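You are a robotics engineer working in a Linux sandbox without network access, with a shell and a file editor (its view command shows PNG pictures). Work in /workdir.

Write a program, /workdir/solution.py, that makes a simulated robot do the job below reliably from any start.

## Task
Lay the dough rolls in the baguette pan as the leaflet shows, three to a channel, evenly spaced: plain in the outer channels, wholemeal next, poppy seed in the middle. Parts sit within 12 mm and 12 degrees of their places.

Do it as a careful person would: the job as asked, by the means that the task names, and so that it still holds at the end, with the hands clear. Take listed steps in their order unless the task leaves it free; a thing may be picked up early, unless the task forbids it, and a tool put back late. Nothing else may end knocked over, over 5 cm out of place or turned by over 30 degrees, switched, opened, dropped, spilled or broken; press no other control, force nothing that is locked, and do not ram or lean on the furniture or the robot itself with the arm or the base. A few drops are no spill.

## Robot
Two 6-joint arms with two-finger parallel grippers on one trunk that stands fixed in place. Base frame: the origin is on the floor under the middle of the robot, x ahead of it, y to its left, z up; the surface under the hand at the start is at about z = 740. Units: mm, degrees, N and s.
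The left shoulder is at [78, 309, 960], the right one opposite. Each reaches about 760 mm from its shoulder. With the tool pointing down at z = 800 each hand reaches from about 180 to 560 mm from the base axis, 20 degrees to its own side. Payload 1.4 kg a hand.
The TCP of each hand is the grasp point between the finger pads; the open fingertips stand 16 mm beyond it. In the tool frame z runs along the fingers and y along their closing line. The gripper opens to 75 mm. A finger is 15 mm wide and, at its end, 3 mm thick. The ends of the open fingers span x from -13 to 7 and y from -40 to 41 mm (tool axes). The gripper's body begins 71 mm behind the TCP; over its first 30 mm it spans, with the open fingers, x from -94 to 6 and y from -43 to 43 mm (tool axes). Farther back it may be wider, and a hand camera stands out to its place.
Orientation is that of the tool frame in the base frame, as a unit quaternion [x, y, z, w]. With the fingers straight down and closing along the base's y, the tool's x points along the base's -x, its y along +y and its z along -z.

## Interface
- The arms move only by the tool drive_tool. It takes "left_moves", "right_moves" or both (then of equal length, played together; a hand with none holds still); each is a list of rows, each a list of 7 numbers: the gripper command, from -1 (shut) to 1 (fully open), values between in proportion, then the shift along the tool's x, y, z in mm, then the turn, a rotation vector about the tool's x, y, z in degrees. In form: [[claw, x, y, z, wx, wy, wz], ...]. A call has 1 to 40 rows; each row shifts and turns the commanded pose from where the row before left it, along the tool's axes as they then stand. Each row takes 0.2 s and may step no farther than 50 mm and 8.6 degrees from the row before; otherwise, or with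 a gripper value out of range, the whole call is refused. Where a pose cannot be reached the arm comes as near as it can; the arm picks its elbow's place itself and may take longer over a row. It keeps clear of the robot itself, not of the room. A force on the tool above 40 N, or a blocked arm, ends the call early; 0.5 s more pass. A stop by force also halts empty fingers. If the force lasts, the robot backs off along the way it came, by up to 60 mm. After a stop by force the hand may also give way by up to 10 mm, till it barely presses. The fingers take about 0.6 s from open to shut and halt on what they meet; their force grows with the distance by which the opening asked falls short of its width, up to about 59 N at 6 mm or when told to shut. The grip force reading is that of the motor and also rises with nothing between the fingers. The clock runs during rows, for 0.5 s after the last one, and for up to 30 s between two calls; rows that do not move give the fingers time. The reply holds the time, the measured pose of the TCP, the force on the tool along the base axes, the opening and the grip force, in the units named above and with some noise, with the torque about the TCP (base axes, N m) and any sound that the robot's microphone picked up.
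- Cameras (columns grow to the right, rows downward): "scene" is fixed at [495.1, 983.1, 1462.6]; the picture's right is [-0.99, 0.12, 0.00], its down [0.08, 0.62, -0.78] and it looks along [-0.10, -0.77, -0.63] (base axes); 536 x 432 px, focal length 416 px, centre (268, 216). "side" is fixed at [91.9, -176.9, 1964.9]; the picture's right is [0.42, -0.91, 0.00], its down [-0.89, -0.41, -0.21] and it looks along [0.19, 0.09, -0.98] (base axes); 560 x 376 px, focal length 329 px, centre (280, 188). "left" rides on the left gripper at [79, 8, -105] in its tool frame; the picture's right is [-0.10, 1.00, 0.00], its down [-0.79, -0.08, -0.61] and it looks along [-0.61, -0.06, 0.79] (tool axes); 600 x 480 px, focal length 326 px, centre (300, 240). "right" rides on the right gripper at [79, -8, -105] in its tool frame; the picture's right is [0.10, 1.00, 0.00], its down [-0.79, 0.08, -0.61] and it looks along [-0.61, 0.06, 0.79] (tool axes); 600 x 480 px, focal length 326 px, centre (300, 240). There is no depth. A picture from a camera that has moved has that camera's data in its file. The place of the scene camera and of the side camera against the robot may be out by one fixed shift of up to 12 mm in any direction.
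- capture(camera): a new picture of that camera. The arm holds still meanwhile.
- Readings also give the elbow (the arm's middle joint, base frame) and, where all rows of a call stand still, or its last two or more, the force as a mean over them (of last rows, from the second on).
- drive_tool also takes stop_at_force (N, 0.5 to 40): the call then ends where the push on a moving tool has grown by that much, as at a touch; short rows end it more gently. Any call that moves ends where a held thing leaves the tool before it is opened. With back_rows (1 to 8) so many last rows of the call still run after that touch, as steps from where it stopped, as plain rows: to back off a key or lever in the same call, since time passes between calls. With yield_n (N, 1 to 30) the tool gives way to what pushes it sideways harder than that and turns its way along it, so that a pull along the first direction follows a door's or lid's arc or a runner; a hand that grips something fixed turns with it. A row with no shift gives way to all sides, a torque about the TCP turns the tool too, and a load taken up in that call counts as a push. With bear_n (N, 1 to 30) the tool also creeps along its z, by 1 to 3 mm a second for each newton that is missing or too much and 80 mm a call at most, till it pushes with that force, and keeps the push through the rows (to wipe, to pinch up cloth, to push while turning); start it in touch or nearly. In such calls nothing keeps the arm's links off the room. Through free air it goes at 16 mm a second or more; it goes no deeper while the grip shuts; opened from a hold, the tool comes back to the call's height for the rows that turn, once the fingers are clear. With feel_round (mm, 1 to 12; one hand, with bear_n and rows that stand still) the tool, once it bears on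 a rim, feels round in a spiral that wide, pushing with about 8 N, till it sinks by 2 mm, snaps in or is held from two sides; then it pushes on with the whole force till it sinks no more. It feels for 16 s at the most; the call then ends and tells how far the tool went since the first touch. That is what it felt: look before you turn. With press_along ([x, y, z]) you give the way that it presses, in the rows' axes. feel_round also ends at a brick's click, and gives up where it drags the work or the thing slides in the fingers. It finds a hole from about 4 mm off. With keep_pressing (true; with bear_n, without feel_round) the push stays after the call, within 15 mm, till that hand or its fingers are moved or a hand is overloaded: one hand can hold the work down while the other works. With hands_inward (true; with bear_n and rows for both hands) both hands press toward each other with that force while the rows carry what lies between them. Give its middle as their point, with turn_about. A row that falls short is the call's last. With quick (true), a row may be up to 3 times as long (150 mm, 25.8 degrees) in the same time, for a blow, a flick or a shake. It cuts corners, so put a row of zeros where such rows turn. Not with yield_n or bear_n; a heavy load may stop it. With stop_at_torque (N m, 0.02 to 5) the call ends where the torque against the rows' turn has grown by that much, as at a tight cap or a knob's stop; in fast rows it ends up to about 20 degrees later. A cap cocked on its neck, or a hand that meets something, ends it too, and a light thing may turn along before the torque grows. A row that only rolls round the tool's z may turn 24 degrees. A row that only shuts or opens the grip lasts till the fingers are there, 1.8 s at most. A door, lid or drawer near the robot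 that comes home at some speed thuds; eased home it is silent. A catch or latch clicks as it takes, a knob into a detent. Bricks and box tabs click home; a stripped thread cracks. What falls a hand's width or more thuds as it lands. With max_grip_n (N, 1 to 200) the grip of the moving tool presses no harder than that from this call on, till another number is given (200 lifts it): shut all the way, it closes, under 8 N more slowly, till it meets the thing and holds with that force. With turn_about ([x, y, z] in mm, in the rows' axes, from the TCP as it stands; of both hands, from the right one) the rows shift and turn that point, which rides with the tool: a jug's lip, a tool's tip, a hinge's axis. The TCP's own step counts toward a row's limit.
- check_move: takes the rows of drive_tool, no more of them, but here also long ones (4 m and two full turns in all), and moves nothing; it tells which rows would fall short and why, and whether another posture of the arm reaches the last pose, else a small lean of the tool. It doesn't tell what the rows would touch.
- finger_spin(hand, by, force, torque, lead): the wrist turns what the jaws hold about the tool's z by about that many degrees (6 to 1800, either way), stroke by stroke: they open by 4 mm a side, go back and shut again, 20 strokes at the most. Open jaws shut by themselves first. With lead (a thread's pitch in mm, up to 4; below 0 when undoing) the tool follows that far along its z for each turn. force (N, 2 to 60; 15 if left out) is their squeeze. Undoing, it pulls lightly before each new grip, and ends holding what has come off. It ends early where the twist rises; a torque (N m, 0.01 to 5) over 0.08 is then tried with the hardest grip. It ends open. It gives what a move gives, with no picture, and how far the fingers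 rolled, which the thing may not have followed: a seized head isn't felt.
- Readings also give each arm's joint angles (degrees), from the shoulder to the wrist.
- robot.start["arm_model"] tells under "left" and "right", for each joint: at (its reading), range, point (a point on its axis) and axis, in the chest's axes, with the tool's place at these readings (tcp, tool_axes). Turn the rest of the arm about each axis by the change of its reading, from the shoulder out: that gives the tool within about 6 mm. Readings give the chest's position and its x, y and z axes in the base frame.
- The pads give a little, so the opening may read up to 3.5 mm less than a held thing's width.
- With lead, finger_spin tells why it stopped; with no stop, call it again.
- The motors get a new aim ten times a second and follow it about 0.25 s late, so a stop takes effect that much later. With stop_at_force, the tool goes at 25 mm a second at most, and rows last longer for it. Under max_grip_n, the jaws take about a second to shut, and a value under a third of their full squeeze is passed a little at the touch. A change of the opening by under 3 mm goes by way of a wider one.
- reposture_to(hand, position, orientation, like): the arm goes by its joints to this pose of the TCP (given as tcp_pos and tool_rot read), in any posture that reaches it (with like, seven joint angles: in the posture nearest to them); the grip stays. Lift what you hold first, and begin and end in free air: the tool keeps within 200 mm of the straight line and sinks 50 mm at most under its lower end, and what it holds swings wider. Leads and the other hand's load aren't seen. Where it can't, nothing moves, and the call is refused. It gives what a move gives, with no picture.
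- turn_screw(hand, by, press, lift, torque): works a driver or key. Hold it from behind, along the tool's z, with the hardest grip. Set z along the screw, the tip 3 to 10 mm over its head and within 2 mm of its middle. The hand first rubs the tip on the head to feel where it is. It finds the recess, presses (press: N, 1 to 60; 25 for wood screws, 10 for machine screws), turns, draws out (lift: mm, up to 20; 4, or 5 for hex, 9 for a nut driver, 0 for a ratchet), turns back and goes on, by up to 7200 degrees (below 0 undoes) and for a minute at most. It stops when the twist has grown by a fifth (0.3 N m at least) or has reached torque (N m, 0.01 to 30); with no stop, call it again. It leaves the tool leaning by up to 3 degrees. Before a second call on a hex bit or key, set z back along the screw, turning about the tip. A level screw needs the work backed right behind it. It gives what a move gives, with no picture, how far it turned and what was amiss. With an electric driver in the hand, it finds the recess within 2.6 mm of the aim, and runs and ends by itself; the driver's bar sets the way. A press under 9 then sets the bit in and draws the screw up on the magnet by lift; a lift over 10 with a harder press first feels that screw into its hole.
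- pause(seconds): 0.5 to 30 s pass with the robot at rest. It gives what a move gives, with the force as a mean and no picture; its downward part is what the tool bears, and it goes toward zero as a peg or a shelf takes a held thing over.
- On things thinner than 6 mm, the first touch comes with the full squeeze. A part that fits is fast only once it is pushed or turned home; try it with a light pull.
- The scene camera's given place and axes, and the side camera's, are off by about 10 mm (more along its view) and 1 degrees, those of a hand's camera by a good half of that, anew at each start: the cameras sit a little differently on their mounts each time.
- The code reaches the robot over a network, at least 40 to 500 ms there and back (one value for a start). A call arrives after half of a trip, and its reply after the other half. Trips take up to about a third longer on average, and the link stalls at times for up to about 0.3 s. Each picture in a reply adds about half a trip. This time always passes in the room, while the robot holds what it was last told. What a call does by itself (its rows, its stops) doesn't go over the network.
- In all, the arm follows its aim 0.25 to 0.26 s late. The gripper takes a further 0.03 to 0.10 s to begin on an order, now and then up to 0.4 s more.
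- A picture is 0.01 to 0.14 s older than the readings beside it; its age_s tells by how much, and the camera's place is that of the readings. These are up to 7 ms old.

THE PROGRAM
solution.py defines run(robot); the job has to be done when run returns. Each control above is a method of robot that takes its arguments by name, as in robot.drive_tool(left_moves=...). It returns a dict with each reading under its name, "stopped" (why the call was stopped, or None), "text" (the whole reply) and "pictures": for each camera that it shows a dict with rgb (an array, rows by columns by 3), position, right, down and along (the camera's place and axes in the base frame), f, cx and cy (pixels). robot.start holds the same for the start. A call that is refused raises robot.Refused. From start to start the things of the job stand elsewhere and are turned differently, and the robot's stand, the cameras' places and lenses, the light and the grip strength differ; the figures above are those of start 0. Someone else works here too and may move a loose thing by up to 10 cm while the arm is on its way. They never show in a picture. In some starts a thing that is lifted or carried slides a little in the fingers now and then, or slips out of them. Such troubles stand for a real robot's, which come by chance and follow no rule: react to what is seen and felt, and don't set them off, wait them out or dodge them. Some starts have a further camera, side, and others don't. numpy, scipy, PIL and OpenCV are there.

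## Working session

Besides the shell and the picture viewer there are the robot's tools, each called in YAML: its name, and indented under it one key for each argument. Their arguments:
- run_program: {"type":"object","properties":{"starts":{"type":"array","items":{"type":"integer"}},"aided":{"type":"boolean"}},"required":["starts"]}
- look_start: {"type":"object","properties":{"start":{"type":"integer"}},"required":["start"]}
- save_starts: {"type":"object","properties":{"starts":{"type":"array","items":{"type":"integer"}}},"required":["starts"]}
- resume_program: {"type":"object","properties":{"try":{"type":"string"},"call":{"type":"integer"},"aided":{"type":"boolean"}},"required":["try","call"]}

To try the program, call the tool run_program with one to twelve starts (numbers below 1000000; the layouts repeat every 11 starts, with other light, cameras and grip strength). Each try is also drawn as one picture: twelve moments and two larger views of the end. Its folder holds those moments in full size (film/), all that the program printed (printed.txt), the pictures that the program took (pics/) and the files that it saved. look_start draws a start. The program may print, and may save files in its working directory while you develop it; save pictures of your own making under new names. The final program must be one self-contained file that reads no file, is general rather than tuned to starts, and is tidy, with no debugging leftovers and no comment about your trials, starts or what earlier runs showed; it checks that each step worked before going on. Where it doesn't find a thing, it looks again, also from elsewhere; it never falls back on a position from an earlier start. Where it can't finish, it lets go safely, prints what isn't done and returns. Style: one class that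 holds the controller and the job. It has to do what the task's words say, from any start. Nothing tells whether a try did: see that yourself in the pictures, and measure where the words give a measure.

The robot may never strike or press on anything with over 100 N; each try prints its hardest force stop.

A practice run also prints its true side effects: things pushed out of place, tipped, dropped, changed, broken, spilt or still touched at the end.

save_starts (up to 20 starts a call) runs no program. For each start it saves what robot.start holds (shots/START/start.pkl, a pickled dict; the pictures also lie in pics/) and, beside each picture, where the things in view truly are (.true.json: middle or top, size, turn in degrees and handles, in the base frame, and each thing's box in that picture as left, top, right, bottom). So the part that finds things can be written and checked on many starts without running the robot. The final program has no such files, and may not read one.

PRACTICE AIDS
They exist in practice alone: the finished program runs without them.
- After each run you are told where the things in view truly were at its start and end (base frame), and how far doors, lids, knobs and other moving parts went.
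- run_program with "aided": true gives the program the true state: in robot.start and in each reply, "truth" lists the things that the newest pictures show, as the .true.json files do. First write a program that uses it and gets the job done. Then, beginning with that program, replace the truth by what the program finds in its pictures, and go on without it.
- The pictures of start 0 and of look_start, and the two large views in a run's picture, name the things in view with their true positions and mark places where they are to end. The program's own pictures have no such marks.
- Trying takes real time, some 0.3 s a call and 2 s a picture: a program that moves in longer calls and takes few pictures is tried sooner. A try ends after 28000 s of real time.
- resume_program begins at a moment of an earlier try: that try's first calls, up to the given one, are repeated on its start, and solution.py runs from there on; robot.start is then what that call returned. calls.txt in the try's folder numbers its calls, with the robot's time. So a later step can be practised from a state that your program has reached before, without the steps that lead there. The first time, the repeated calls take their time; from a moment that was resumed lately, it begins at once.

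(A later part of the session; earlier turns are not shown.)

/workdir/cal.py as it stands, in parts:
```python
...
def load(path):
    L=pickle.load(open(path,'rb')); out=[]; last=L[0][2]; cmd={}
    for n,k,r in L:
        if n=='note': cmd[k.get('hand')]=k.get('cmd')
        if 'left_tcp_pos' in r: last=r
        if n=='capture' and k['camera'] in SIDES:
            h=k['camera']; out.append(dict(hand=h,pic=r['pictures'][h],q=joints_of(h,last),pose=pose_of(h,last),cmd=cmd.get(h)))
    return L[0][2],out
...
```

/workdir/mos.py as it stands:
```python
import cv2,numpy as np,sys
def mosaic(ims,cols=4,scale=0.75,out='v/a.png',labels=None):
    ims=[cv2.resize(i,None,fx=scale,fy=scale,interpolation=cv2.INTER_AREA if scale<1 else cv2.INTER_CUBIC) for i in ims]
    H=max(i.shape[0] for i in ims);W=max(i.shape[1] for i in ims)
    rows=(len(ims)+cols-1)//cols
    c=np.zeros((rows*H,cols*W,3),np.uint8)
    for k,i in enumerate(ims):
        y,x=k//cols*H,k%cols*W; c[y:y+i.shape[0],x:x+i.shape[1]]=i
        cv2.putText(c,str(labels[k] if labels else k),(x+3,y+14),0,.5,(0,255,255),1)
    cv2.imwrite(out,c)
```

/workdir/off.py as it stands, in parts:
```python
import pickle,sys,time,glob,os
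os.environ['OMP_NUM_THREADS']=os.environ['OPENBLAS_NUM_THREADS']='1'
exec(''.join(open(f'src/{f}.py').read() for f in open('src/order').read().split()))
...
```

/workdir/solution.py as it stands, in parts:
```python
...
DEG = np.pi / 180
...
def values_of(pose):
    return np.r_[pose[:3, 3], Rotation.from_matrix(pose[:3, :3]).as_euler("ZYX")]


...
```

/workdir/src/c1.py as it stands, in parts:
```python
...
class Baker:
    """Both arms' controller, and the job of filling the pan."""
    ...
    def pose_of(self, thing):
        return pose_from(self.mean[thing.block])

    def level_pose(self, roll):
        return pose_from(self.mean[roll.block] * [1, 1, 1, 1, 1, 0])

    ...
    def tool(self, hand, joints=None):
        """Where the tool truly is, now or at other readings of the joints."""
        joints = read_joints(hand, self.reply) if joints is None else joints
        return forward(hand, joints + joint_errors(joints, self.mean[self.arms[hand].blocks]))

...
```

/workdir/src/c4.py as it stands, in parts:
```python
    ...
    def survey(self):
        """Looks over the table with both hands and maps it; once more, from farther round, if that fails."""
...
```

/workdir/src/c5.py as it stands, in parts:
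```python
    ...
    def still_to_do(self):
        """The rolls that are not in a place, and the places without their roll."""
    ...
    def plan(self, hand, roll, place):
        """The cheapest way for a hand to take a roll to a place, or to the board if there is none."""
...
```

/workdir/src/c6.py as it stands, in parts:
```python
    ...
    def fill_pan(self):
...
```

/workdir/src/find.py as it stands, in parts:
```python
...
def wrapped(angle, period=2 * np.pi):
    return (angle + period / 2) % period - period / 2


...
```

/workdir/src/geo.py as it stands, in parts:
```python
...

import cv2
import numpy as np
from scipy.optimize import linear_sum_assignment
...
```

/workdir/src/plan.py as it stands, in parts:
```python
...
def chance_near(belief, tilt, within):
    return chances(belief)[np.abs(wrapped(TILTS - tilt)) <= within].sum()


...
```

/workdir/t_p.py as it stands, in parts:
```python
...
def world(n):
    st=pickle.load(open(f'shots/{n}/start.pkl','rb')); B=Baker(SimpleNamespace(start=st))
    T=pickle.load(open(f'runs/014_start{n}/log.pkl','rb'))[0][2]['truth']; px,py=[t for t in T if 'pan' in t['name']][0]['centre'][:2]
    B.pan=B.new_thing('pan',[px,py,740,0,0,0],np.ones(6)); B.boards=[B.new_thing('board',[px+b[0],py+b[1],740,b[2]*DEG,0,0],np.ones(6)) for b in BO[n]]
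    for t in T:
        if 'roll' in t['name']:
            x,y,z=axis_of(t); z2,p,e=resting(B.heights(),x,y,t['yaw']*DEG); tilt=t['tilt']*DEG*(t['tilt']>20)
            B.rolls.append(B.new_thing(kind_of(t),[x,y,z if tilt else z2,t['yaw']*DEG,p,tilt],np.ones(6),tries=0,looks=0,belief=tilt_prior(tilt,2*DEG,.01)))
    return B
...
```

```bash
cd /workdir; cat > src/dev.py <<'E'


# ======== development harness
import pickle as _pickle, time as _time, traceback as _tb
np.set_printoptions(precision=1, suppress=True, linewidth=200)
TRACE = []
class Logged:
    def __init__(self, robot):
        self._r = robot; self.Refused = robot.Refused; self.start = robot.start; self.log = [('start', {}, robot.start)]
        self.truth = robot.start.get('truth', []); self.pics = 0
    def __getattr__(self, name):
        def call(**kw):
            try: r = getattr(self._r, name)(**kw)
            except self.Refused as e:
                self.log.append((name, kw, {'refused': str(e)})); TRACE.append(f'   REFUSED {name} {e}'); raise
            self.log.append((name, kw, r))
            if name == 'capture': self.truth = r.get('truth', []); self.pics += 1
            if r.get('stopped') or 'out of reach' in r['text']:
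                TRACE.append(f"   STOP call {len(self.log)-1} {r['stopped']} " + ' '.join(l for l in r['text'].split('\n') if 'reach' in l)[:200])
            elif 'sound' in r['text'] or 'heard' in r['text']:
                TRACE.append('   SOUND ' + ' '.join(l for l in r['text'].split('\n') if 'sound' in l or 'heard' in l)[:100])
            return r
        return call
def _axis(t): return np.array(t['centre'], float) - [0, 0, 1.7 * np.cos(t['tilt'] * DEG)]
def _vs(B, roll):
    arm = [h for h, a in B.arms.items() if a.held is roll]
    pose = (B.tool(arm[0]) if arm else np.eye(4)) @ B.pose_of(roll); m = values_of(pose)
    tilt = '' if roll.belief is None else f' t{m[5]/DEG:.0f}({chance_near(roll.belief, TILTS[roll.belief.argmax()], 9*DEG):.2f})'
    s = f'{roll.kind[:2]}{m[:3].round()} y{m[3]/DEG:.0f} p{m[4]/DEG:.0f}{tilt}'
    T = [t for t in B.robot.truth if 'roll' in t['name']]
    if T:
        t = min(T, key=lambda t: np.linalg.norm(_axis(t) - m[:3]))
        s += f" |err{m[:3]-_axis(t)} y{wrapped(m[3]-t['yaw']*DEG, np.pi)/DEG:.0f} T{t['tilt']}"
    return s
def _say(B, text): TRACE.append(f"{B.reply['time']:6.1f} c{len(B.robot.log)-1} p{B.robot.pics} {text}")
def _wrap(name, before=None, after=None):
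    f = getattr(Baker, name, None)
    if f is None: return
    def g(self, *a, **k):
        if before: before(self, *a, **k)
        t0 = _time.process_time(); r = f(self, *a, **k); self.took = _time.process_time() - t0
        if after: after(self, r, *a, **k)
        return r
    setattr(Baker, name, g)
def _map(B, r, *a):
    if not r: return _say(B, 'map failed')
    p = [t for t in B.robot.start.get('truth', []) if 'pan' in t['name']]
    _say(B, f'map pan {B.mean[B.pan.block,:2]} y{B.mean[B.pan.block,3]/DEG:.1f} true {p[0]["centre"] if p else ""} rolls {len(B.rolls)}')
def _tool(B, hand):
    t = B.tool(hand); return f'{t[:3,3]} lean{np.arcsin(t[Z,Y])/DEG:.0f} pitch{np.arcsin(t[Z,X])/DEG:.0f}'
def _step(B, s, *a):
    if not s: _say(B, f'no step ({B.took:.0f}s); rolls {len(B.rolls)} todo {[p.number for p in B.still_to_do()[1]]}')
    elif not s.hand: _say(B, f'STUDY {_vs(B, s.roll)} ({B.took:.0f}s)')
    else:
        g = B.level_pose(s.roll) @ s.grip
        _say(B, f"PLAN {s.hand} {_vs(B, s.roll)} -> {s.place.number if s.place else 'board'} try{s.roll.tries} cost{s.cost:.1f} s{s.grip[X,3]:.0f} lean{np.arcsin(g[Z,Y])/DEG:.0f} pitch{np.arcsin(g[Z,X])/DEG:.0f} depth{s.depth:.1f} gap{s.gap:.0f} ({B.took:.0f}s)")
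def _look(B, view, hand, *a, **k):
    S = getattr(view, 'sights', []); near = min(B.rolls, key=lambda r: -1 if r is B.arms[hand].held else 1e9 if any(r is x.held for x in B.arms.values()) else np.linalg.norm(B.mean[r.block,:3] - B.tool(hand)[:3,3]), default=None)
    f = ' '.join(f'{s.thing.kind[:2]}{s.found.mean()*100:.0f}' + ('*' if s.thing is near else '') for s in S)
    _say(B, f"  look {hand[0]} n{len(B.rolls)} [{f}] {_vs(B, near) if near else ''}")
def _forget(B, t):
    if any(t is r for r in B.rolls) and B.pan: _say(B, f'  forget {_vs(B, t)}')
_wrap('map_table', after=_map); _wrap('next_step', after=_step); _wrap('look', after=_look); _wrap('forget', before=_forget)
_wrap('ease_to', after=lambda B, r, hand, pose, *a, **k: _say(B, f"  ease {r} miss{B.tool(hand)[:3,3]-pose[:3,3]} {_tool(B, hand)} F{np.array(B.reply[hand+'_force'])}"))
_wrap('set_gap', after=lambda B, r, hand, gap: _say(B, f"  gap {gap:.0f} -> {r}"))
_wrap('pick', after=lambda B, r, plan: _say(B, f"  pick {r} gap {B.reply[plan.hand+'_finger_gap']}"))
_wrap('inspect', before=lambda B: _say(B, 'inspect'))
def run(robot):
    L = Logged(robot); B = Baker(L); run.B = B
    try: B.run()
    except Exception: TRACE.append(_tb.format_exc()); print(_tb.format_exc()[-900:])
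    if not getattr(robot, 'replay', False):
        _pickle.dump(L.log, open('log.pkl', 'wb')); open('trace.txt', 'w').write('\n'.join(TRACE) + '\n')
E
cat > build.sh <<'E'
#!/bin/bash
cd /workdir/src; cat $(for f in $(cat order); do echo $f.py; done) > ../final.py; cd ..
if [ "$1" = final ]; then cp final.py solution.py; else cat final.py src/dev.py $1 > solution.py; fi
python3 -c "import ast;ast.parse(open('solution.py').read())"
E
chmod +x build.sh
cat > replay.py <<'E'
import os,pickle,sys
os.environ['OMP_NUM_THREADS']=os.environ['OPENBLAS_NUM_THREADS']='1'
class Done(BaseException): pass
class Replay:
    replay=True
    class Refused(Exception): pass
    def __init__(s,run,upto=None):
        s.L=pickle.load(open(run+'/log.pkl','rb')); s.start=s.L[0][2]; s.i=0; s.upto=upto or len(s.L)-1
    def __getattr__(s,name):
        def call(**kw):
            if s.i>=s.upto: raise Done()
            s.i+=1; n,k,r=s.L[s.i]
            if n!=name: print('diverged at',s.i); raise Done()
            if 'refused' in r: raise s.Refused(r['refused'])
            return r
        return call
def replay(run,upto=None,code=None):
    """Replays a run up to a call with its own code; returns the namespace."""
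    G={}; src=open(code or run+'/solution.py').read()
    exec(compile(src,'sol','exec'),G); G['Baker'].run=lambda B:(B.survey() and B.fill_pan())
    try: G['run'](Replay(run,upto))
    except Done: pass
    return G
E
./build.sh
```

```text
(no output)
```

run_program:
  starts: [4]
  aided: true

```text
start 4: the program ran to its end; ended at 1558 s after 848 calls; force stops 5, the hardest at 51 N; side effects: none; picture: runs/015_start4/film.png
truly, at the start (base frame, mm): five channel baguette pan middle [380.0, 45.0, 757.0], turned -90.0 degrees; plain dough roll middle [201.0, 506.0, 767.0], turned -77.0 degrees; poppy seed dough roll middle [284.0, 472.0, 767.0], turned -90.0 degrees; wholemeal dough roll middle [342.0, 478.0, 767.0], turned -88.0 degrees; plain dough roll middle [401.0, 482.0, 767.0], turned -88.0 degrees; wholemeal dough roll middle [459.0, 474.0, 767.0], turned -89.0 degrees; wholemeal dough roll middle [518.0, 480.0, 767.0], turned -90.0 degrees; plain dough roll middle [576.0, 481.0, 767.0], turned -90.0 degrees; poppy seed dough roll middle [706.0, 468.0, 761.0], turned -156.0 degrees; wholemeal dough roll middle [213.0, -381.0, 767.0], turned -91.0 degrees; plain dough roll middle [271.0, -380.0, 767.0], turned -90.0 degrees; plain dough roll middle [330.0, -378.0, 767.0], turned -94.0 degrees; poppy seed dough roll middle [388.0, -385.0, 767.0], turned -94.0 degrees; wholemeal dough roll middle [676.0, -319.0, 755.0], turned 89.0 degrees; plain dough roll middle [506.0, -388.0, 767.0], turned -91.0 degrees; wholemeal dough roll middle [564.0, -392.0, 767.0], turned -92.0 degrees
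truly, at the end (base frame, mm): five channel baguette pan middle [380.0, 45.0, 757.0], turned -90.0 degrees; plain dough roll middle [226.0, 230.0, 759.0], turned -89.0 degrees; poppy seed dough roll middle [382.0, 478.0, 767.0], turned -133.0 degrees; wholemeal dough roll middle [301.0, 236.0, 761.0], turned -92.0 degrees; plain dough roll middle [203.0, 238.0, 781.0], turned -96.0 degrees; wholemeal dough roll middle [456.0, 238.0, 761.0], turned -95.0 degrees; wholemeal dough roll middle [527.0, 408.0, 767.0], turned -87.0 degrees; plain dough roll middle [534.0, 237.0, 761.0], turned -94.0 degrees; poppy seed dough roll middle [706.0, 468.0, 761.0], turned -156.0 degrees; wholemeal dough roll middle [303.0, -144.0, 761.0], turned 90.0 degrees; plain dough roll middle [225.0, -148.0, 761.0], turned 90.0 degrees; plain dough roll middle [520.0, -143.0, 787.0], turned 103.0 degrees; poppy seed dough roll middle [381.0, -149.0, 761.0], turned 89.0 degrees; wholemeal dough roll middle [721.0, -362.0, 755.0], turned 101.0 degrees; plain dough roll middle [537.0, -148.0, 761.0], turned 92.0 degrees; wholemeal dough roll middle [527.0, -235.0, 775.0], turned -54.0 degrees
Not done: no roll lies right in channel 3 at 190 mm, channel 4 at 190 mm, channel 1 at -190 mm, channel 2 at -190 mm, channel 3 at -190 mm, channel 1 at 0 mm, channel 2 at 0 mm, channel 3 at 0 mm, channel 4 at 0 mm, channel 5 at 0 mm
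```

```bash
cd /workdir; wc runs/015_start4/trace.txt; head -120 runs/015_start4/trace.txt | cut -c1-220
```

```text
wc: runs/015_start4/trace.txt: No such file or directory
head: cannot open 'runs/015_start4/trace.txt' for reading: No such file or directory
```

View /workdir/runs/015_start4/film.png

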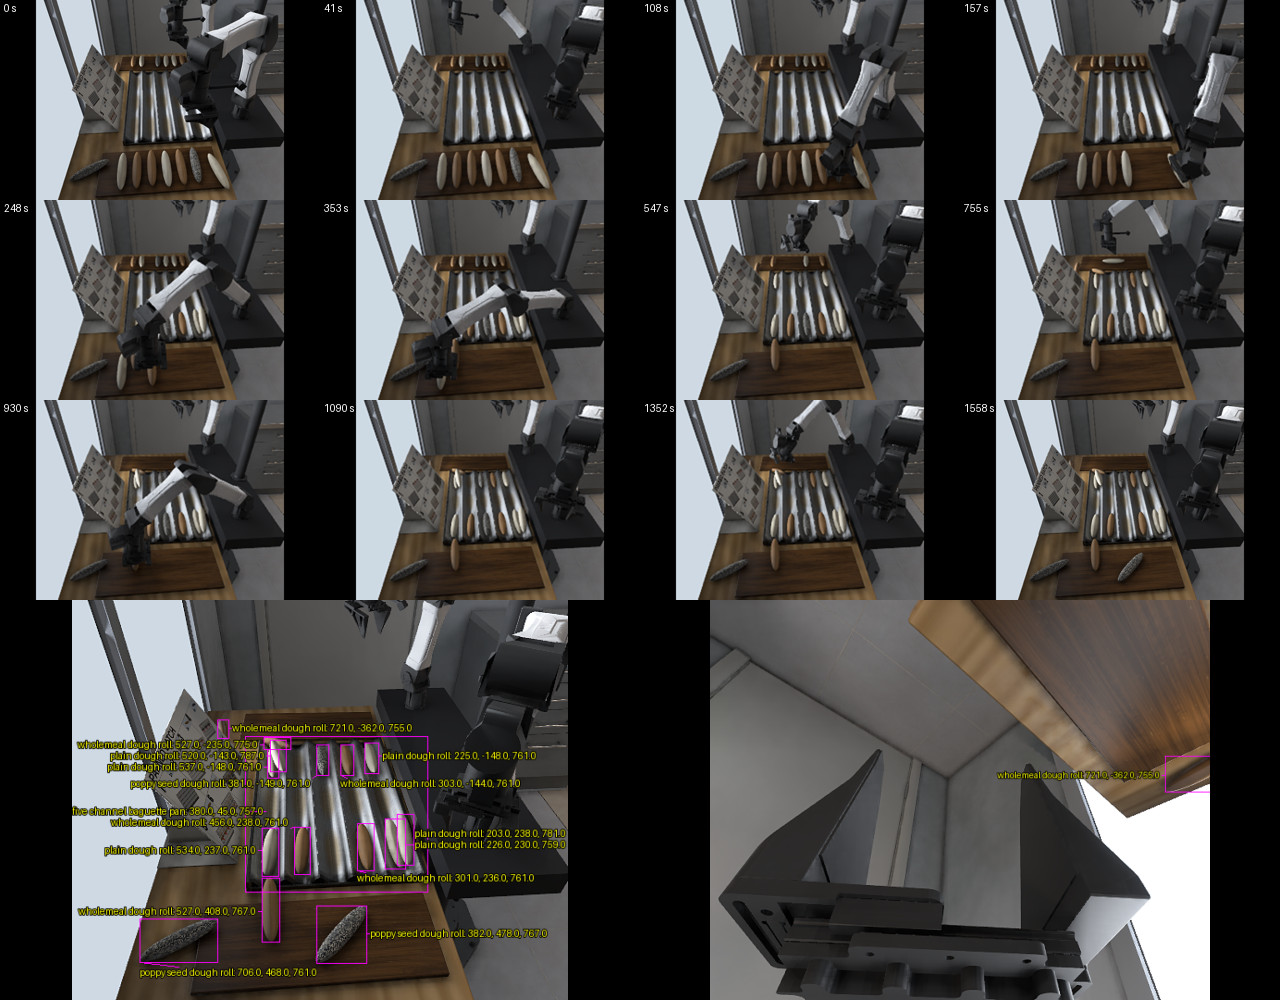

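```bash
cd /workdir; ls -la runs/015_start4/ | head -20; cat runs/015_start4/printed.txt | cut -c1-300 | tail; ls runs/015_start4/pics | wc -l
```

```text
total 1340
drwxr-xr-x  4 agent agent    4096 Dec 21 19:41 .
drwxr-xr-x 23 agent agent    4096 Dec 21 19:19 ..
-rw-r--r--  1 agent agent   18711 Jan  1  1970 calls.txt
drwxr-xr-x  2 agent agent    4096 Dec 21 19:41 film
-rw-r--r--  1 agent agent 1232599 Jan  1  1970 film.png
drwxr-xr-x  2 agent agent   20480 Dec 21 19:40 pics
-rw-r--r--  1 agent agent     234 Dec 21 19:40 printed.txt
-rw-r--r--  1 agent agent   78832 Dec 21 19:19 solution.py
Not done: no roll lies right in channel 3 at 190 mm, channel 4 at 190 mm, channel 1 at -190 mm, channel 2 at -190 mm, channel 3 at -190 mm, channel 1 at 0 mm, channel 2 at 0 mm, channel 3 at 0 mm, channel 4 at 0 mm, channel 5 at 0 mm
626
```

```bash
cd /workdir; ls runs/015_start4/pics | head -14 | tr '\n' ' '; head -8 runs/015_start4/calls.txt; cat > /tmp/a.py <<'E'
import pickle,cv2,numpy as np,glob
L=pickle.load(open('runs/014_start0/log.pkl','rb'))
C=[(i,k,r) for i,(n,k,r) in enumerate(l for l in L if l[0]!='note') if n=='capture']
print(sorted(glob.glob('runs/014_start0/pics/*.png'))[:8])
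for j,(i,k,r) in enumerate(C[:3]):
    p=r['pictures'][k['camera']]; print(i,k,p.keys(),r['taken'])
    f=glob.glob(f'runs/014_start0/pics/{j+1:03d}_*.png'); print(f,[np.abs(cv2.imread(x)[...,::-1].astype(int)-p['rgb']).max() for x in f if k['camera'] in x])
E
python3 /tmp/a.py
```

```text
000_left.json 000_left.png 000_right.json 000_right.png 000_scene.json 000_scene.png 000_side.json 000_side.png 004_left.json 004_left.png 006_left.json 006_left.png 009_left.json 009_left.png 1 3.2 s drive_tool
2 6.2 s drive_tool
3 6.2 s capture
4 9.8 s drive_tool
5 9.8 s capture
6 13.0 s drive_tool
7 13.0 s capture
8 14.8 s drive_tool
['runs/014_start0/pics/000_left.png', 'runs/014_start0/pics/000_right.png', 'runs/014_start0/pics/000_scene.png', 'runs/014_start0/pics/000_side.png', 'runs/014_start0/pics/005_left.png', 'runs/014_start0/pics/008_left.png', 'runs/014_start0/pics/010_left.png', 'runs/014_start0/pics/013_left.png']
4 {'camera': 'left'} dict_keys(['position', 'right', 'down', 'along', 'f', 'cx', 'cy', 'age_s', 'rgb']) 
[] []
6 {'camera': 'left'} dict_keys(['position', 'right', 'down', 'along', 'f', 'cx', 'cy', 'age_s', 'rgb']) 
[] []
8 {'camera': 'left'} dict_keys(['position', 'right', 'down', 'along', 'f', 'cx', 'cy', 'age_s', 'rgb']) 
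[] []
```

```bash
cd /workdir; python3 - <<'E'
s=open('src/dev.py').read()
s=s.replace("""            self.log.append((name, kw, r))
""","""            self.log.append((name, kw, {**r, 'pictures': {c: {**p, 'rgb': None} for c, p in r.get('pictures', {}).items()}}))
            if self.pics > LIMIT[0]: raise Enough()
""")
s=s.replace("TRACE = []","TRACE = []; LIMIT = [220]\nclass Enough(BaseException): pass")
s=s.replace("    except Exception: TRACE","    except Enough: print('picture limit')\n    except Exception: TRACE")
s=s.replace("if not getattr(robot, 'replay', False):","if type(robot).__name__ != 'Replay':")
open('src/dev.py','w').write(s)
s=open('replay.py').read()
s=s.replace("s.i=0;","s.i=0; s.run=run;").replace("            return r\n","""            for c,p in r.get('pictures',{}).items(): p['rgb']=cv2.imread(f'{s.run}/pics/{s.i+1:03d}_{c}.png')[...,::-1].copy()
            return r
""").replace("class Done","import cv2\nclass Done")
open('replay.py','w').write(s)
E
echo 'LIMIT[0]=70' > /tmp/lim.py; ./build.sh /tmp/lim.py
```

```text
(no output)
```

run_program:
  starts: [4]
  aided: true

```text
start 4: the program ran to its end; ended at 393 s after 230 calls; force stops 0; side effects: none; picture: runs/016_start4/film.png
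truly, at the start (base frame, mm): five channel baguette pan middle [380.0, 45.0, 757.0], turned -90.0 degrees; plain dough roll middle [201.0, 506.0, 767.0], turned -77.0 degrees; poppy seed dough roll middle [284.0, 472.0, 767.0], turned -90.0 degrees; wholemeal dough roll middle [342.0, 478.0, 767.0], turned -88.0 degrees; plain dough roll middle [401.0, 482.0, 767.0], turned -88.0 degrees; wholemeal dough roll middle [459.0, 474.0, 767.0], turned -89.0 degrees; wholemeal dough roll middle [518.0, 480.0, 767.0], turned -90.0 degrees; plain dough roll middle [576.0, 481.0, 767.0], turned -90.0 degrees; poppy seed dough roll middle [706.0, 468.0, 761.0], turned -156.0 degrees; wholemeal dough roll middle [213.0, -381.0, 767.0], turned -91.0 degrees; plain dough roll middle [271.0, -380.0, 767.0], turned -90.0 degrees; plain dough roll middle [330.0, -378.0, 767.0], turned -94.0 degrees; poppy seed dough roll middle [388.0, -385.0, 767.0], turned -94.0 degrees; wholemeal dough roll middle [676.0, -319.0, 755.0], turned 89.0 degrees; plain dough roll middle [506.0, -388.0, 767.0], turned -91.0 degrees; wholemeal dough roll middle [564.0, -392.0, 767.0], turned -92.0 degrees
truly, at the end (base frame, mm): five channel baguette pan middle [380.0, 45.0, 757.0], turned -90.0 degrees; plain dough roll middle [223.0, 238.0, 761.0], turned -91.0 degrees; poppy seed dough roll middle [379.0, 236.0, 761.0], turned -91.0 degrees; wholemeal dough roll middle [301.0, 237.0, 761.0], turned -92.0 degrees; plain dough roll middle [537.0, 237.0, 761.0], turned -89.0 degrees; wholemeal dough roll middle [304.0, 49.0, 761.0], turned 88.0 degrees; wholemeal dough roll middle [457.0, 237.0, 761.0], turned -92.0 degrees; plain dough roll middle [576.0, 481.0, 767.0], turned -90.0 degrees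; poppy seed dough roll middle [706.0, 468.0, 761.0], turned -156.0 degrees; wholemeal dough roll middle [213.0, -381.0, 767.0], turned -91.0 degrees; plain dough roll middle [225.0, -152.0, 761.0], turned 90.0 degrees; plain dough roll middle [330.0, -378.0, 767.0], turned -94.0 degrees; poppy seed dough roll middle [388.0, -385.0, 767.0], turned -94.0 degrees; wholemeal dough roll middle [676.0, -319.0, 755.0], turned 89.0 degrees; plain dough roll middle [506.0, -388.0, 767.0], turned -91.0 degrees; wholemeal dough roll middle [564.0, -392.0, 767.0], turned -92.0 degrees
picture limit
```

```bash
cd /workdir; cut -c1-230 runs/016_start4/trace.txt
```

```text
  40.0 c26 p12 map pan [371.7  38.6] y-1.1 true [380.0, 45.0, 757.0] rolls 14
  56.6 c29 p13   look l n14 [fi81 wh100 pl100* bo68] pl[579. 470. 765.] y89 p-0 t0(0.99) |err[  2.8 -10.8  -0.1] y-1 T1
  65.0 c32 p14   forget wh[ 653. -322.  760.] y92 p1 t0(0.44) |err[-22.7  -3.    7. ] y3 T1
  65.0 c32 p14   look r n13 [fi97 wh84* wh55 bo100] wh[ 549. -402.  765.] y87 p0 t0(0.97) |err[-15.3 -10.1  -0.3] y-1 T1
  68.3 c34 p15   look r n14 [fi92 pl100* wh90 pa94 bo74] pl[ 491. -397.  765.] y88 p0 t-0(0.98) |err[-15.   -9.   -0.2] y-1 T1
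  73.6 c36 p16   look r n14 [fi95 wh97* pl100 wh97 pa100 bo78] wh[ 550. -401.  765.] y87 p0 t0(0.98) |err[-14.2  -9.2  -0.2] y-1 T1
  76.8 c38 p17   look r n14 [fi78 pl100* wh95 wh96 po100 pl100 pl88 pa92 bo34] pl[ 492. -396.  765.] y88 p0 t0(0.99) |err[-14.2  -7.8  -0.2] y-1 T1
  85.8 c41 p18   look l n14 [fi75 po100 wh92* pl100 wh100 pl100 wh95 pl100 bo100] wh[344. 473. 765.] y91 p0 t0(0.99) |err[ 2.2 -4.6 -0.2] y-1 T1
  85.8 c41 p18 PLAN left po[286. 468. 765.] y89 p-0 t0(0.97) |err[ 1.6 -3.7  0.1] y-1 T1 -> 2 try0 cost0.7 s-0 lean0 pitch-0 depth7.0 gap55 (0s)
  89.4 c43 p19   look l n14 [fi97 po100* wh98 pl100 pl98 wh100 wh78 bo73] po[285. 467. 766.] y89 p-0 t0(0.98) |err[ 0.5 -4.5  0.2] y-1 T1
  91.3 c45 p20   look l n14 [fi94 po100* wh96 pl100 pl98 wh91 bo68] po[284. 467. 766.] y89 p-0 t0(0.98) |err[ 0.5 -4.6  0.3] y-1 T1
  94.2 c47 p20   ease True miss[ 0.6 -0.8  0.5] [285.1 466.6 775. ] lean-0 pitch-1 F[-0.5  0.7  1.6]
  96.8 c48 p20   gap 0 -> 33.5
  98.8 c50 p21   look l n14 [fi83 po100* wh98 pl100 pl96 wh100 wh100 bo59] po[284. 466. 840.] y89 p-0 t0(0.98) |err[ 0.9 -5.1  0.3] y-1 T0
  98.8 c50 p21   pick True gap 33.5
 103.4 c53 p22   look l n14 [fi69 po92* pl88 pa57 bo68] po[374. 232. 800.] y89 p-0 t0(0.98) |err[-1.4 -4.9 -1.8] y-1 T1
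 109.3 c57 p22   ease True miss[1.6 0.3 0.2] [376.1 226.  771.3] lean-0 pitch-0 F[ 3.4  0.3 -2.3]
 110.5 c58 p22   gap 42 -> 42.1
 112.7 c60 p23   look l n14 [fi90 po81* pl75 pl80 pa81 bo82] po[376. 230. 759.] y88 p-0 t-0(0.94) |err[-3.  -5.9 -0. ] y0 T6
 119.6 c63 p24   look r n14 [fi100 pl100* wh100 wh83 pa68 bo30] pl[ 492. -397.  765.] y88 p0 t0(0.99) |err[-13.9  -9.1  -0.3] y-1 T1
 124.8 c65 p25   look r n14 [fi89 po100* pl100 pl100 wh86 pa77 bo61] po[ 375. -392.  765.] y85 p0 t-0(0.98) |err[-12.9  -6.9  -0.2] y-1 T1
 124.8 c65 p25 PLAN left wh[343. 472. 765.] y91 p-0 t0(0.99) |err[ 1.1 -6.4  0.1] y-1 T1 -> 3 try0 cost0.8 s-0 lean0 pitch-0 depth7.0 gap55 (0s)
 133.7 c68 p26   look l n14 [fi92 wh98* pl100 wh98 pl100 wh100 pl60 bo76] wh[343. 472. 765.] y91 p-0 t0(0.99) |err[ 0.8 -6.5  0.1] y-1 T1
 135.5 c70 p27   look l n14 [fi97 wh100* pl98 wh94 pl100 wh89 bo100] wh[343. 472. 765.] y91 p-0 t-0(0.99) |err[ 0.6 -6.3  0.1] y-1 T1
 141.3 c74 p27   ease True miss[1.7 0.6 1.1] [344.3 472.3 775.5] lean-0 pitch-0 F[-0.5  0.5 -1.5]
 143.7 c75 p27   gap 0 -> 33.2
 145.6 c77 p28   look l n14 [fi88 wh96* pl100 wh100 pl100 wh100 pl67 bo85] wh[344. 471. 838.] y91 p-0 t1(0.99) |err[ 1.1 -6.6  0.6] y-1 T1
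 145.6 c77 p28   pick True gap 33.2
 150.4 c80 p29   look l n14 [fi70 wh100* po77 wh77 pl79 pa81 bo92] wh[295. 231. 800.] y90 p-1 t0(0.99) |err[-3.7 -7.9  0.1] y-0 T1
 156.2 c84 p29   ease True miss[ 0.8  1.1 -0.3] [297.8 230.3 771.2] lean-0 pitch0 F[ 4.3 -0.3 -1.1]
 157.3 c85 p29   gap 42 -> 42.3
 159.3 c87 p30   look l n14 [fi80 wh100* po82 wh62 pl73 pa87 bo95] wh[298. 230. 759.] y87 p-1 t0(0.98) |err[-3.3 -6.7  0.2] y-1 T5
 161.8 c89 p31   look l n14 [fi89 po50* wh100 pl100 wh100 wh93 pl83 pl100 pa93 bo100] po[376. 229. 759.] y88 p-1 t-0(0.93) |err[-3.2 -6.7  0. ] y-1 T6
 166.4 c91 p32   look l n14 [fi94 pl100* bo42] pl[577. 470. 765.] y90 p-0 t0(0.99) |err[  1.2 -10.8  -0.5] y-0 T1
 166.4 c91 p32 PLAN left pl[201. 501. 766.] y102 p-1 t-0(0.94) |err[ 0.5 -4.8  1.2] y-1 T1 -> 4 try0 cost1.2 s-0 lean0 pitch-1 depth7.0 gap55 (0s)
 171.3 c93 p33   look l n14 [fi97 pl100* pl100 bo81] pl[200. 501. 767.] y102 p-1 t0(0.94) |err[-0.6 -4.9  1.4] y-1 T1
 173.8 c95 p34   look l n14 [fi97 pl100* bo67] pl[200. 501. 767.] y102 p-1 t0(0.93) |err[-0.8 -4.9  1.5] y-1 T1
 180.0 c99 p34   ease True miss[ 0.5 -0.4  0.4] [200.8 500.5 776.2] lean0 pitch-1 F[-0.4  1.2 -2. ]
 182.3 c100 p34   gap 0 -> 33.3
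 184.1 c102 p35   look l n14 [fi85 pl100* pl100 bo94] pl[201. 497. 839.] y102 p-1 t1(0.93) |err[ 0.5 -6.9  1.9] y-1 T3
 184.1 c102 p35   pick True gap 32.7
 189.3 c105 p36   forget po[375. 229. 759.] y88 p-1 t0(0.93) |err[-4.  -6.5  0.1] y-1 T6
 189.3 c105 p36   look l n13 [fi66 pl100* wh100 po52 pl100 wh94 wh92 pa75 bo100] pl[220. 234. 801.] y89 p-0 t-0(0.93) |err[-4.  -6.5  0.9] y-0 T6
 195.7 c109 p36   ease True miss[ 0.5  1.1 -0.2] [219.2 230.9 772.1] lean0 pitch0 F[-1.1  1.5 -2. ]
 197.0 c110 p36   gap 41 -> 41.3
 198.9 c112 p37   look l n13 [fi66 pl84* wh100 wh92 wh88 pl100 pa84 bo100] pl[219. 232. 760.] y88 p-0 t-0(0.93) |err[-3.9 -6.2  0.2] y-1 T7
 201.9 c114 p38   look l n13 [fi78 wh100* pl57 pl100 wh100 wh96 pl100 pa66 bo92] wh[297. 230. 759.] y87 p-2 t-0(0.99) |err[-3.8 -7.1 -0.3] y-1 T5
 205.2 c116 p39   look l n13 [fi94 wh97* pl100 pl67 wh100 wh94 pa50 bo65] wh[297. 230. 759.] y87 p-2 t0(0.99) |err[-3.7 -7.1 -0.4] y-1 T5
 205.2 c116 p39 PLAN left pl[401. 473. 765.] y91 p-1 t0(1.00) |err[-0.3 -8.7  0.1] y-1 T1 -> 0 try0 cost0.7 s-0 lean0 pitch-1 depth7.0 gap55 (0s)
 209.9 c118 p40   look l n13 [fi89 pl100* wh100 wh98 pl97 bo100] pl[401. 473. 765.] y91 p-1 t0(1.00) |err[-0.3 -8.7  0.1] y-1 T1
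 211.9 c120 p41   look l n13 [fi97 pl100* wh100 wh100 pl88 bo100] pl[401. 473. 765.] y91 p-1 t0(1.00) |err[-0.3 -8.7  0.1] y-1 T1
 217.7 c124 p41   ease True miss[-2.  -0.5 -0.2] [398.7 472.7 774.2] lean0 pitch-0 F[-3.1 -2.3 -0.3]
 220.1 c125 p41   gap 0 -> 33.0
   STOP call 126 stopped in row 7 (left hand): the held thing left the tool; the commanded pose is now the measured one 
 222.7 c126 p41   forget pl[-1.  0.  9.] y-180 p0 t180(1.00) |err[-223.5 -238.  -750.5] y-89 T7
 224.1 c127 p41   gap 75 -> 74.9
 224.1 c128 p42   look l n13 [fi100 wh100 wh97 pl93 bo89] pl[403. 477. 766.] y90 p-1 t-0(0.59) |err[ 0.7 -7.7 -0.4] y-0 T31
 224.1 c128 p42   pick False gap 74.9
 227.3 c130 p43   look l n13 [fi64 pl91 wh100 wh92 pl100 pa88 bo94] wh[297. 230. 759.] y87 p-2 t0(0.99) |err[-3.7 -7.2 -0.4] y-1 T5
 230.4 c132 p44   look l n13 [fi53 pl88* wh100 wh100 pl100 bo100] pl[403. 477. 766.] y90 p-1 t0(0.74) |err[ 0.6 -7.7 -0.4] y-0 T31
 230.4 c132 p44 PLAN left wh[518. 470. 765.] y89 p-0 t0(1.00) |err[-0.1 -9.9 -0.6] y-1 T1 -> 1 try0 cost0.9 s-0 lean0 pitch-0 depth7.0 gap55 (0s)
 234.5 c134 p45   forget pl[403. 477. 766.] y90 p-1 t-0(0.74) |err[ 0.7 -7.7 -0.4] y-0 T31
 234.5 c134 p45   look l n13 [fi95 wh98* wh100 pl100 pl45 bo47] wh[518. 470. 765.] y89 p-0 t0(1.00) |err[-0.3 -9.8 -0.6] y-1 T1
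 237.1 c136 p46   forget pl[401. 481. 764.] y92 p-0 t-0(0.23) |err[-1.3 -3.7 -2.1] y2 T31
 237.1 c136 p46   look l n13 [fi92 wh100* wh100 pl98 pl49 bo43] wh[517. 470. 765.] y89 p-0 t0(1.00) |err[-0.6 -9.8 -0.5] y-1 T1
 243.5 c140 p46   ease True miss[-1.   0.1 -1.5] [516.4 470.3 772.2] lean0 pitch-0 F[ 6.1  2.8 -0.9]
 246.0 c141 p46   gap 0 -> 32.4
 248.0 c143 p47   look l n13 [fi81 wh100* wh100 pl100 pl83 bo48] wh[512. 468. 836.] y89 p-1 t1(1.00) |err[ -0.2 -10.7  -1.1] y-0 T2
 248.0 c143 p47   pick True gap 32.4
 252.7 c146 p48   look l n13 [fi69 wh100* wh69 pa81 bo70] wh[451. 231. 803.] y90 p-1 t1(1.00) |err[-3.4 -9.6 -2.1] y-0 T2
 258.5 c150 p48   ease True miss[-0.4  1.2 -1.1] [452.2 225.9 769.7] lean1 pitch1 F[0.2 1.2 3.1]
 259.6 c151 p48   gap 41 -> 41.0
 261.8 c153 p49   look l n13 [fi82 wh100* wh100 pa86 bo93] wh[453. 229. 759.] y88 p-1 t0(0.90) |err[-3.5 -7.7 -0.5] y-0 T5
 264.5 c155 p50   forget pl[401. 482. 765.] y93 p-0 t-40(0.92) |err[-1.4 -3.1 -1.7] y3 T31
 264.5 c155 p50   look l n13 [fi64 pl41 wh96 pl93 pa82 bo94] wh[297. 230. 759.] y87 p-2 t-4(0.70) |err[-4.1 -7.4 -0.3] y-1 T5
 267.7 c157 p51   look l n13 [fi68 wh100 pl94* pl100 bo83] pl[402. 476. 766.] y89 p-1 t0(0.95) |err[ 0.1 -8.8 -0.9] y-1 T31
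 267.7 c157 p51 PLAN left pl[402. 476. 766.] y89 p-1 t0(0.95) |err[ 0.1 -8.8 -0.9] y-1 T31 -> 0 try0 cost0.7 s-0 lean0 pitch-1 depth7.0 gap55 (0s)
 271.0 c159 p52   look l n13 [fi95 pl92* wh100 pl97 bo100] pl[402. 477. 765.] y90 p-1 t0(0.77) |err[ 0.1 -8.3 -1. ] y-0 T31
 272.9 c161 p53   look l n13 [fi95 pl92* wh100 pl77 bo100] pl[402. 477. 765.] y90 p-2 t0(0.26) |err[ 0.1 -8.2 -1.1] y-0 T31
 279.1 c165 p53   ease True miss[-0.4 -0.2  0.1] [401.7 476.4 774.5] lean0 pitch-2 F[ 3.5  1.6 -1.1]
 281.7 c166 p53   gap 0 -> 30.9
 283.6 c168 p54   look l n13 [fi70 pl100* wh100 pl93 bo96] pl[398. 474. 836.] y90 p-5 t1(0.26) |err[ 1.1 -9.3  0. ] y-1 T29
 283.6 c168 p54   pick True gap 30.9
 288.4 c171 p55   look l n13 [fi62 pl100* wh96 pa85 bo80] pl[525. 229. 794.] y89 p-1 t1(0.26) |err[ -2.5 -10.5  -2.9] y-1 T29
 291.6 c173 p55   ease True miss[-0.5  0.8  0.3] [530.  225.1 771.2] lean0 pitch4 F[-4.7 -0.3  0.8]
 292.8 c174 p55   gap 40 -> 40.0
 295.0 c176 p56   look l n13 [fi88 pl94* wh100 pa79 bo100] pl[534. 227. 759.] y89 p-0 t140(0.37) |err[ -3.3 -10.   -0.4] y-1 T21
 298.4 c178 p57   look l n14 [fi86 wh100* wh77 wh89 pl62 pl86 pa67 bo97] wh[297. 229. 759.] y87 p-2 t-4(0.70) |err[-4.2 -7.6 -0.1] y-1 T5
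 302.6 c180 p58   look l n14 [fi97 wh100* wh90 pl90 po80 pl100 wh56 pl76 pa64 bo69] wh[459. 465. 765.] y90 p-0 t0(1.00) |err[-0.  -9.4 -0.2] y-1 T1
 302.6 c180 p58 PLAN left wh[459. 465. 765.] y90 p-0 t0(1.00) |err[-0.  -9.4 -0.2] y-1 T1 -> 13 try0 cost1.3 s-0 lean0 pitch-0 depth7.0 gap55 (0s)
 308.0 c182 p59   look l n14 [fi89 wh100* pl100 bo94] wh[459. 465. 765.] y90 p-0 t0(1.00) |err[-0.  -9.3 -0.2] y-1 T1
 310.0 c184 p60   look l n14 [fi97 wh97* pl98 bo100] wh[459. 465. 765.] y90 p-0 t-0(1.00) |err[-0.1 -9.3 -0.2] y-1 T1
 314.5 c187 p60   ease True miss[ 0.9 -0.1  0.4] [459.8 464.5 774.5] lean-0 pitch-0 F[ 0.  -0.7 -1.3]
 316.9 c188 p60   gap 0 -> 33.5
 319.0 c190 p61   look l n14 [fi90 wh100* pl100 bo100] wh[455. 462. 834.] y90 p-1 t1(1.00) |err[  0.3 -10.3  -0.4] y-1 T2
 319.0 c190 p61   pick True gap 33.5
 326.4 c193 p62   look l n14 [fi78 wh100* pa0] wh[293.  37. 800.] y-91 p0 t-0(1.00) |err[ -9.9 -10.4   0.7] y-1 T2
 331.1 c196 p62   ease True miss[-0.3  0.4  1. ] [293.9  37.6 772.1] lean-0 pitch0 F[-4.1  2.6  2.3]
 332.3 c197 p62   gap 42 -> 41.6
 334.5 c199 p63   look l n14 [fi78 wh100* pa8] wh[294.  39. 760.] y-93 p-1 t0(0.98) |err[-10.3  -9.9   0.3] y-1 T4
 339.8 c201 p64   look l n14 [fi72 wh88 pl96 pa93 bo98] wh[297. 229. 759.] y87 p-2 t-4(0.70) |err[-4.1 -7.6 -0.1] y-1 T5
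 343.8 c203 p65   look l n14 [fi94 pl94* wh73 po86 wh76 wh90 pl80 pa95 bo74] pl[219. 231. 760.] y88 p-1 t0(0.32) |err[-4.2 -6.8  0.3] y-1 T7
 343.8 c203 p65 PLAN right pl[ 258. -386.  765.] y89 p0 t-0(0.98) |err[-13.   -6.4   0. ] y-1 T1 -> 9 try0 cost1.4 s0 lean0 pitch-0 depth7.0 gap55 (0s)
 349.9 c206 p66   look r n14 [fi91 pl100* pl100 wh100 po100 pl73 bo50] pl[ 257. -387.  765.] y88 p0 t0(0.99) |err[-13.6  -6.6   0.1] y-2 T1
 351.7 c208 p67   look r n14 [fi86 pl100* wh100 pl100 po87 bo63] pl[ 257. -387.  766.] y88 p0 t0(0.98) |err[-14.1  -6.8   0.2] y-2 T1
 357.2 c212 p67   ease True miss[-1.2  0.8 -1.2] [ 255.8 -386.   773.4] lean-0 pitch0 F[ 2.5 -1.3 -0.8]
 359.8 c213 p67   gap 0 -> 32.6
 361.8 c215 p68   look r n14 [fi81 pl98* pl100 wh98 po100 pl80 bo43] pl[ 260. -390.  839.] y88 p-4 t-0(0.98) |err[-14.4  -7.   -1.8] y-1 T3
 361.8 c215 p68   pick True gap 32.6
 369.3 c218 p69   look r n14 [fi62 pl95* pa94] pl[ 210. -162.  802.] y-92 p3 t-0(0.98) |err[-11.5  -0.7   0.4] y-2 T8
 374.8 c222 p69   ease True miss[ 1.5 -2.1  0.9] [ 214.5 -154.3  772.8] lean3 pitch-0 F[-1.8 -2.2  3.5]
 376.0 c223 p69   gap 41 -> 39.4
 378.0 c225 p70   look r n14 [fi86 pl90* pa100] pl[ 213. -154.  759.] y-91 p-0 t0(0.99) |err[-11.5  -2.4   0.1] y-1 T11
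 386.6 c228 p71   look l n14 [fi86 po100* wh97 pl69 pl95 pa89 bo88] po[375. 227. 759.] y88 p-2 t-0(0.39) |err[-4.4 -8.5  0. ] y-1 T6
```

```bash
cd /workdir; cat > /tmp/a.py <<'E'
import pickle,glob,json
seen=set()
def add(t,src):
    if 'roll' in t['name'] and t['tilt']>14:
        k=(tuple(t['centre']),t['tilt'])
        if k not in seen: seen.add(k); print(src,t['name'][:2],t['centre'],t['yaw'],t['tilt'],t['foot_top_z'],t['size'])
for n in range(11):
    for f in glob.glob(f'shots/{n}/**/*.true.json',recursive=True):
        d=json.load(open(f)); d=d if isinstance(d,list) else [v for v in d.values() if isinstance(v,list)][0]
        for t in d: add(t,n)
L=pickle.load(open('runs/016_start4/log.pkl','rb'))
for i,(n,k,r) in enumerate(L):
    for t in r.get('truth',[]): add(t,f'c{i}')
E
python3 /tmp/a.py; ls old v | tr '\n' ' '; cat > m.py <<'E'
import sys,glob,cv2,numpy as np
from mos import mosaic
run=sys.argv[1]; calls=[int(a) for a in sys.argv[2:]]
ims=[cv2.imread(glob.glob(f'runs/{run}/pics/{c+1:03d}_*.png')[0]) for c in calls]
ims=[np.clip((i/255)**.75*270,0,255).astype(np.uint8) for i in ims]
mosaic(ims,cols=min(3,len(ims)) if len(ims)!=4 else 2,scale=1 if len(ims)<5 else .75,labels=calls)
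E
python3 m.py 016_start4 128 132 157 159 161 168
```

```text
0 wh [727.0, 319.0, 756.0] 67.0 31 [729.0, 783.0] [160.0, 34.0, 30.0]
1 pl [758.0, 391.0, 756.0] -159.0 31 [729.0, 783.0] [160.0, 34.0, 30.0]
2 po [739.0, 366.0, 756.0] -150.0 31 [729.0, 783.0] [160.0, 34.0, 30.0]
3 wh [666.0, 326.0, 756.0] 14.0 31 [729.0, 783.0] [160.0, 34.0, 30.0]
4 po [706.0, 468.0, 761.0] -156.0 21 [730.0, 793.0] [160.0, 34.0, 30.0]
5 wh [742.0, 440.0, 756.0] 97.0 31 [729.0, 783.0] [160.0, 34.0, 30.0]
6 po [756.0, 384.0, 759.0] 144.0 62 [728.0, 789.0] [160.0, 34.0, 30.0]
6 wh [709.0, -418.0, 752.0] 111.0 143 [728.0, 776.0] [160.0, 34.0, 30.0]
7 po [699.0, 538.0, 756.0] 86.0 21 [732.0, 780.0] [160.0, 34.0, 30.0]
7 pl [747.0, -332.0, 752.0] -95.0 143 [728.0, 776.0] [160.0, 34.0, 30.0]
8 wh [763.0, 471.0, 756.0] 106.0 31 [729.0, 783.0] [160.0, 34.0, 30.0]
9 pl [692.0, 491.0, 762.0] -28.0 16 [731.0, 793.0] [160.0, 34.0, 30.0]
10 wh [767.0, 439.0, 756.0] 100.0 31 [729.0, 783.0] [160.0, 34.0, 30.0]
10 po [763.0, 244.0, 759.0] 159.0 26 [729.0, 788.0] [160.0, 34.0, 30.0]
10 po [774.0, -457.0, 752.0] 118.0 143 [728.0, 776.0] [160.0, 34.0, 30.0]
c48 po [706.0, 468.0, 761.0] -156.0 20 [730.0, 793.0] [160.0, 34.0, 30.0]
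c126 pl [402.0, 485.0, 768.0] -90.0 31 [741.0, 795.0] [160.0, 34.0, 30.0]
c166 pl [399.0, 485.0, 768.0] -89.0 30 [742.0, 795.0] [160.0, 34.0, 30.0]
c167 pl [397.0, 483.0, 837.0] -89.0 29 [811.0, 863.0] [160.0, 34.0, 30.0]
c169 pl [529.0, 239.0, 840.0] -91.0 29 [818.0, 862.0] [160.0, 34.0, 30.0]
c170 pl [528.0, 239.0, 798.0] -90.0 29 [776.0, 820.0] [160.0, 34.0, 30.0]
c172 pl [529.0, 238.0, 773.0] -90.0 29 [751.0, 796.0] [160.0, 34.0, 30.0]
c173 pl [534.0, 238.0, 769.0] -90.0 30 [746.0, 791.0] [160.0, 34.0, 30.0]
c174 pl [537.0, 237.0, 761.0] -90.0 21 [739.0, 783.0] [160.0, 34.0, 30.0]
old: exp1.py exp2.py exp3.py exp4.py exp5.py exparm.py src2 t_kin.py t_leaf.py  v: a.png b.png left.png right.png scene.png side.png Traceback (most recent call last):
  File "/workdir/m.py", line 4, in <module>
    ims=[cv2.imread(glob.glob(f'runs/{run}/pics/{c+1:03d}_*.png')[0]) for c in calls]
                    ~~~~~~~~~~~~~~~~~~~~~~~~~~~~~~~~~~~~~~~~~~~~~^^^
IndexError: list index out of range
```

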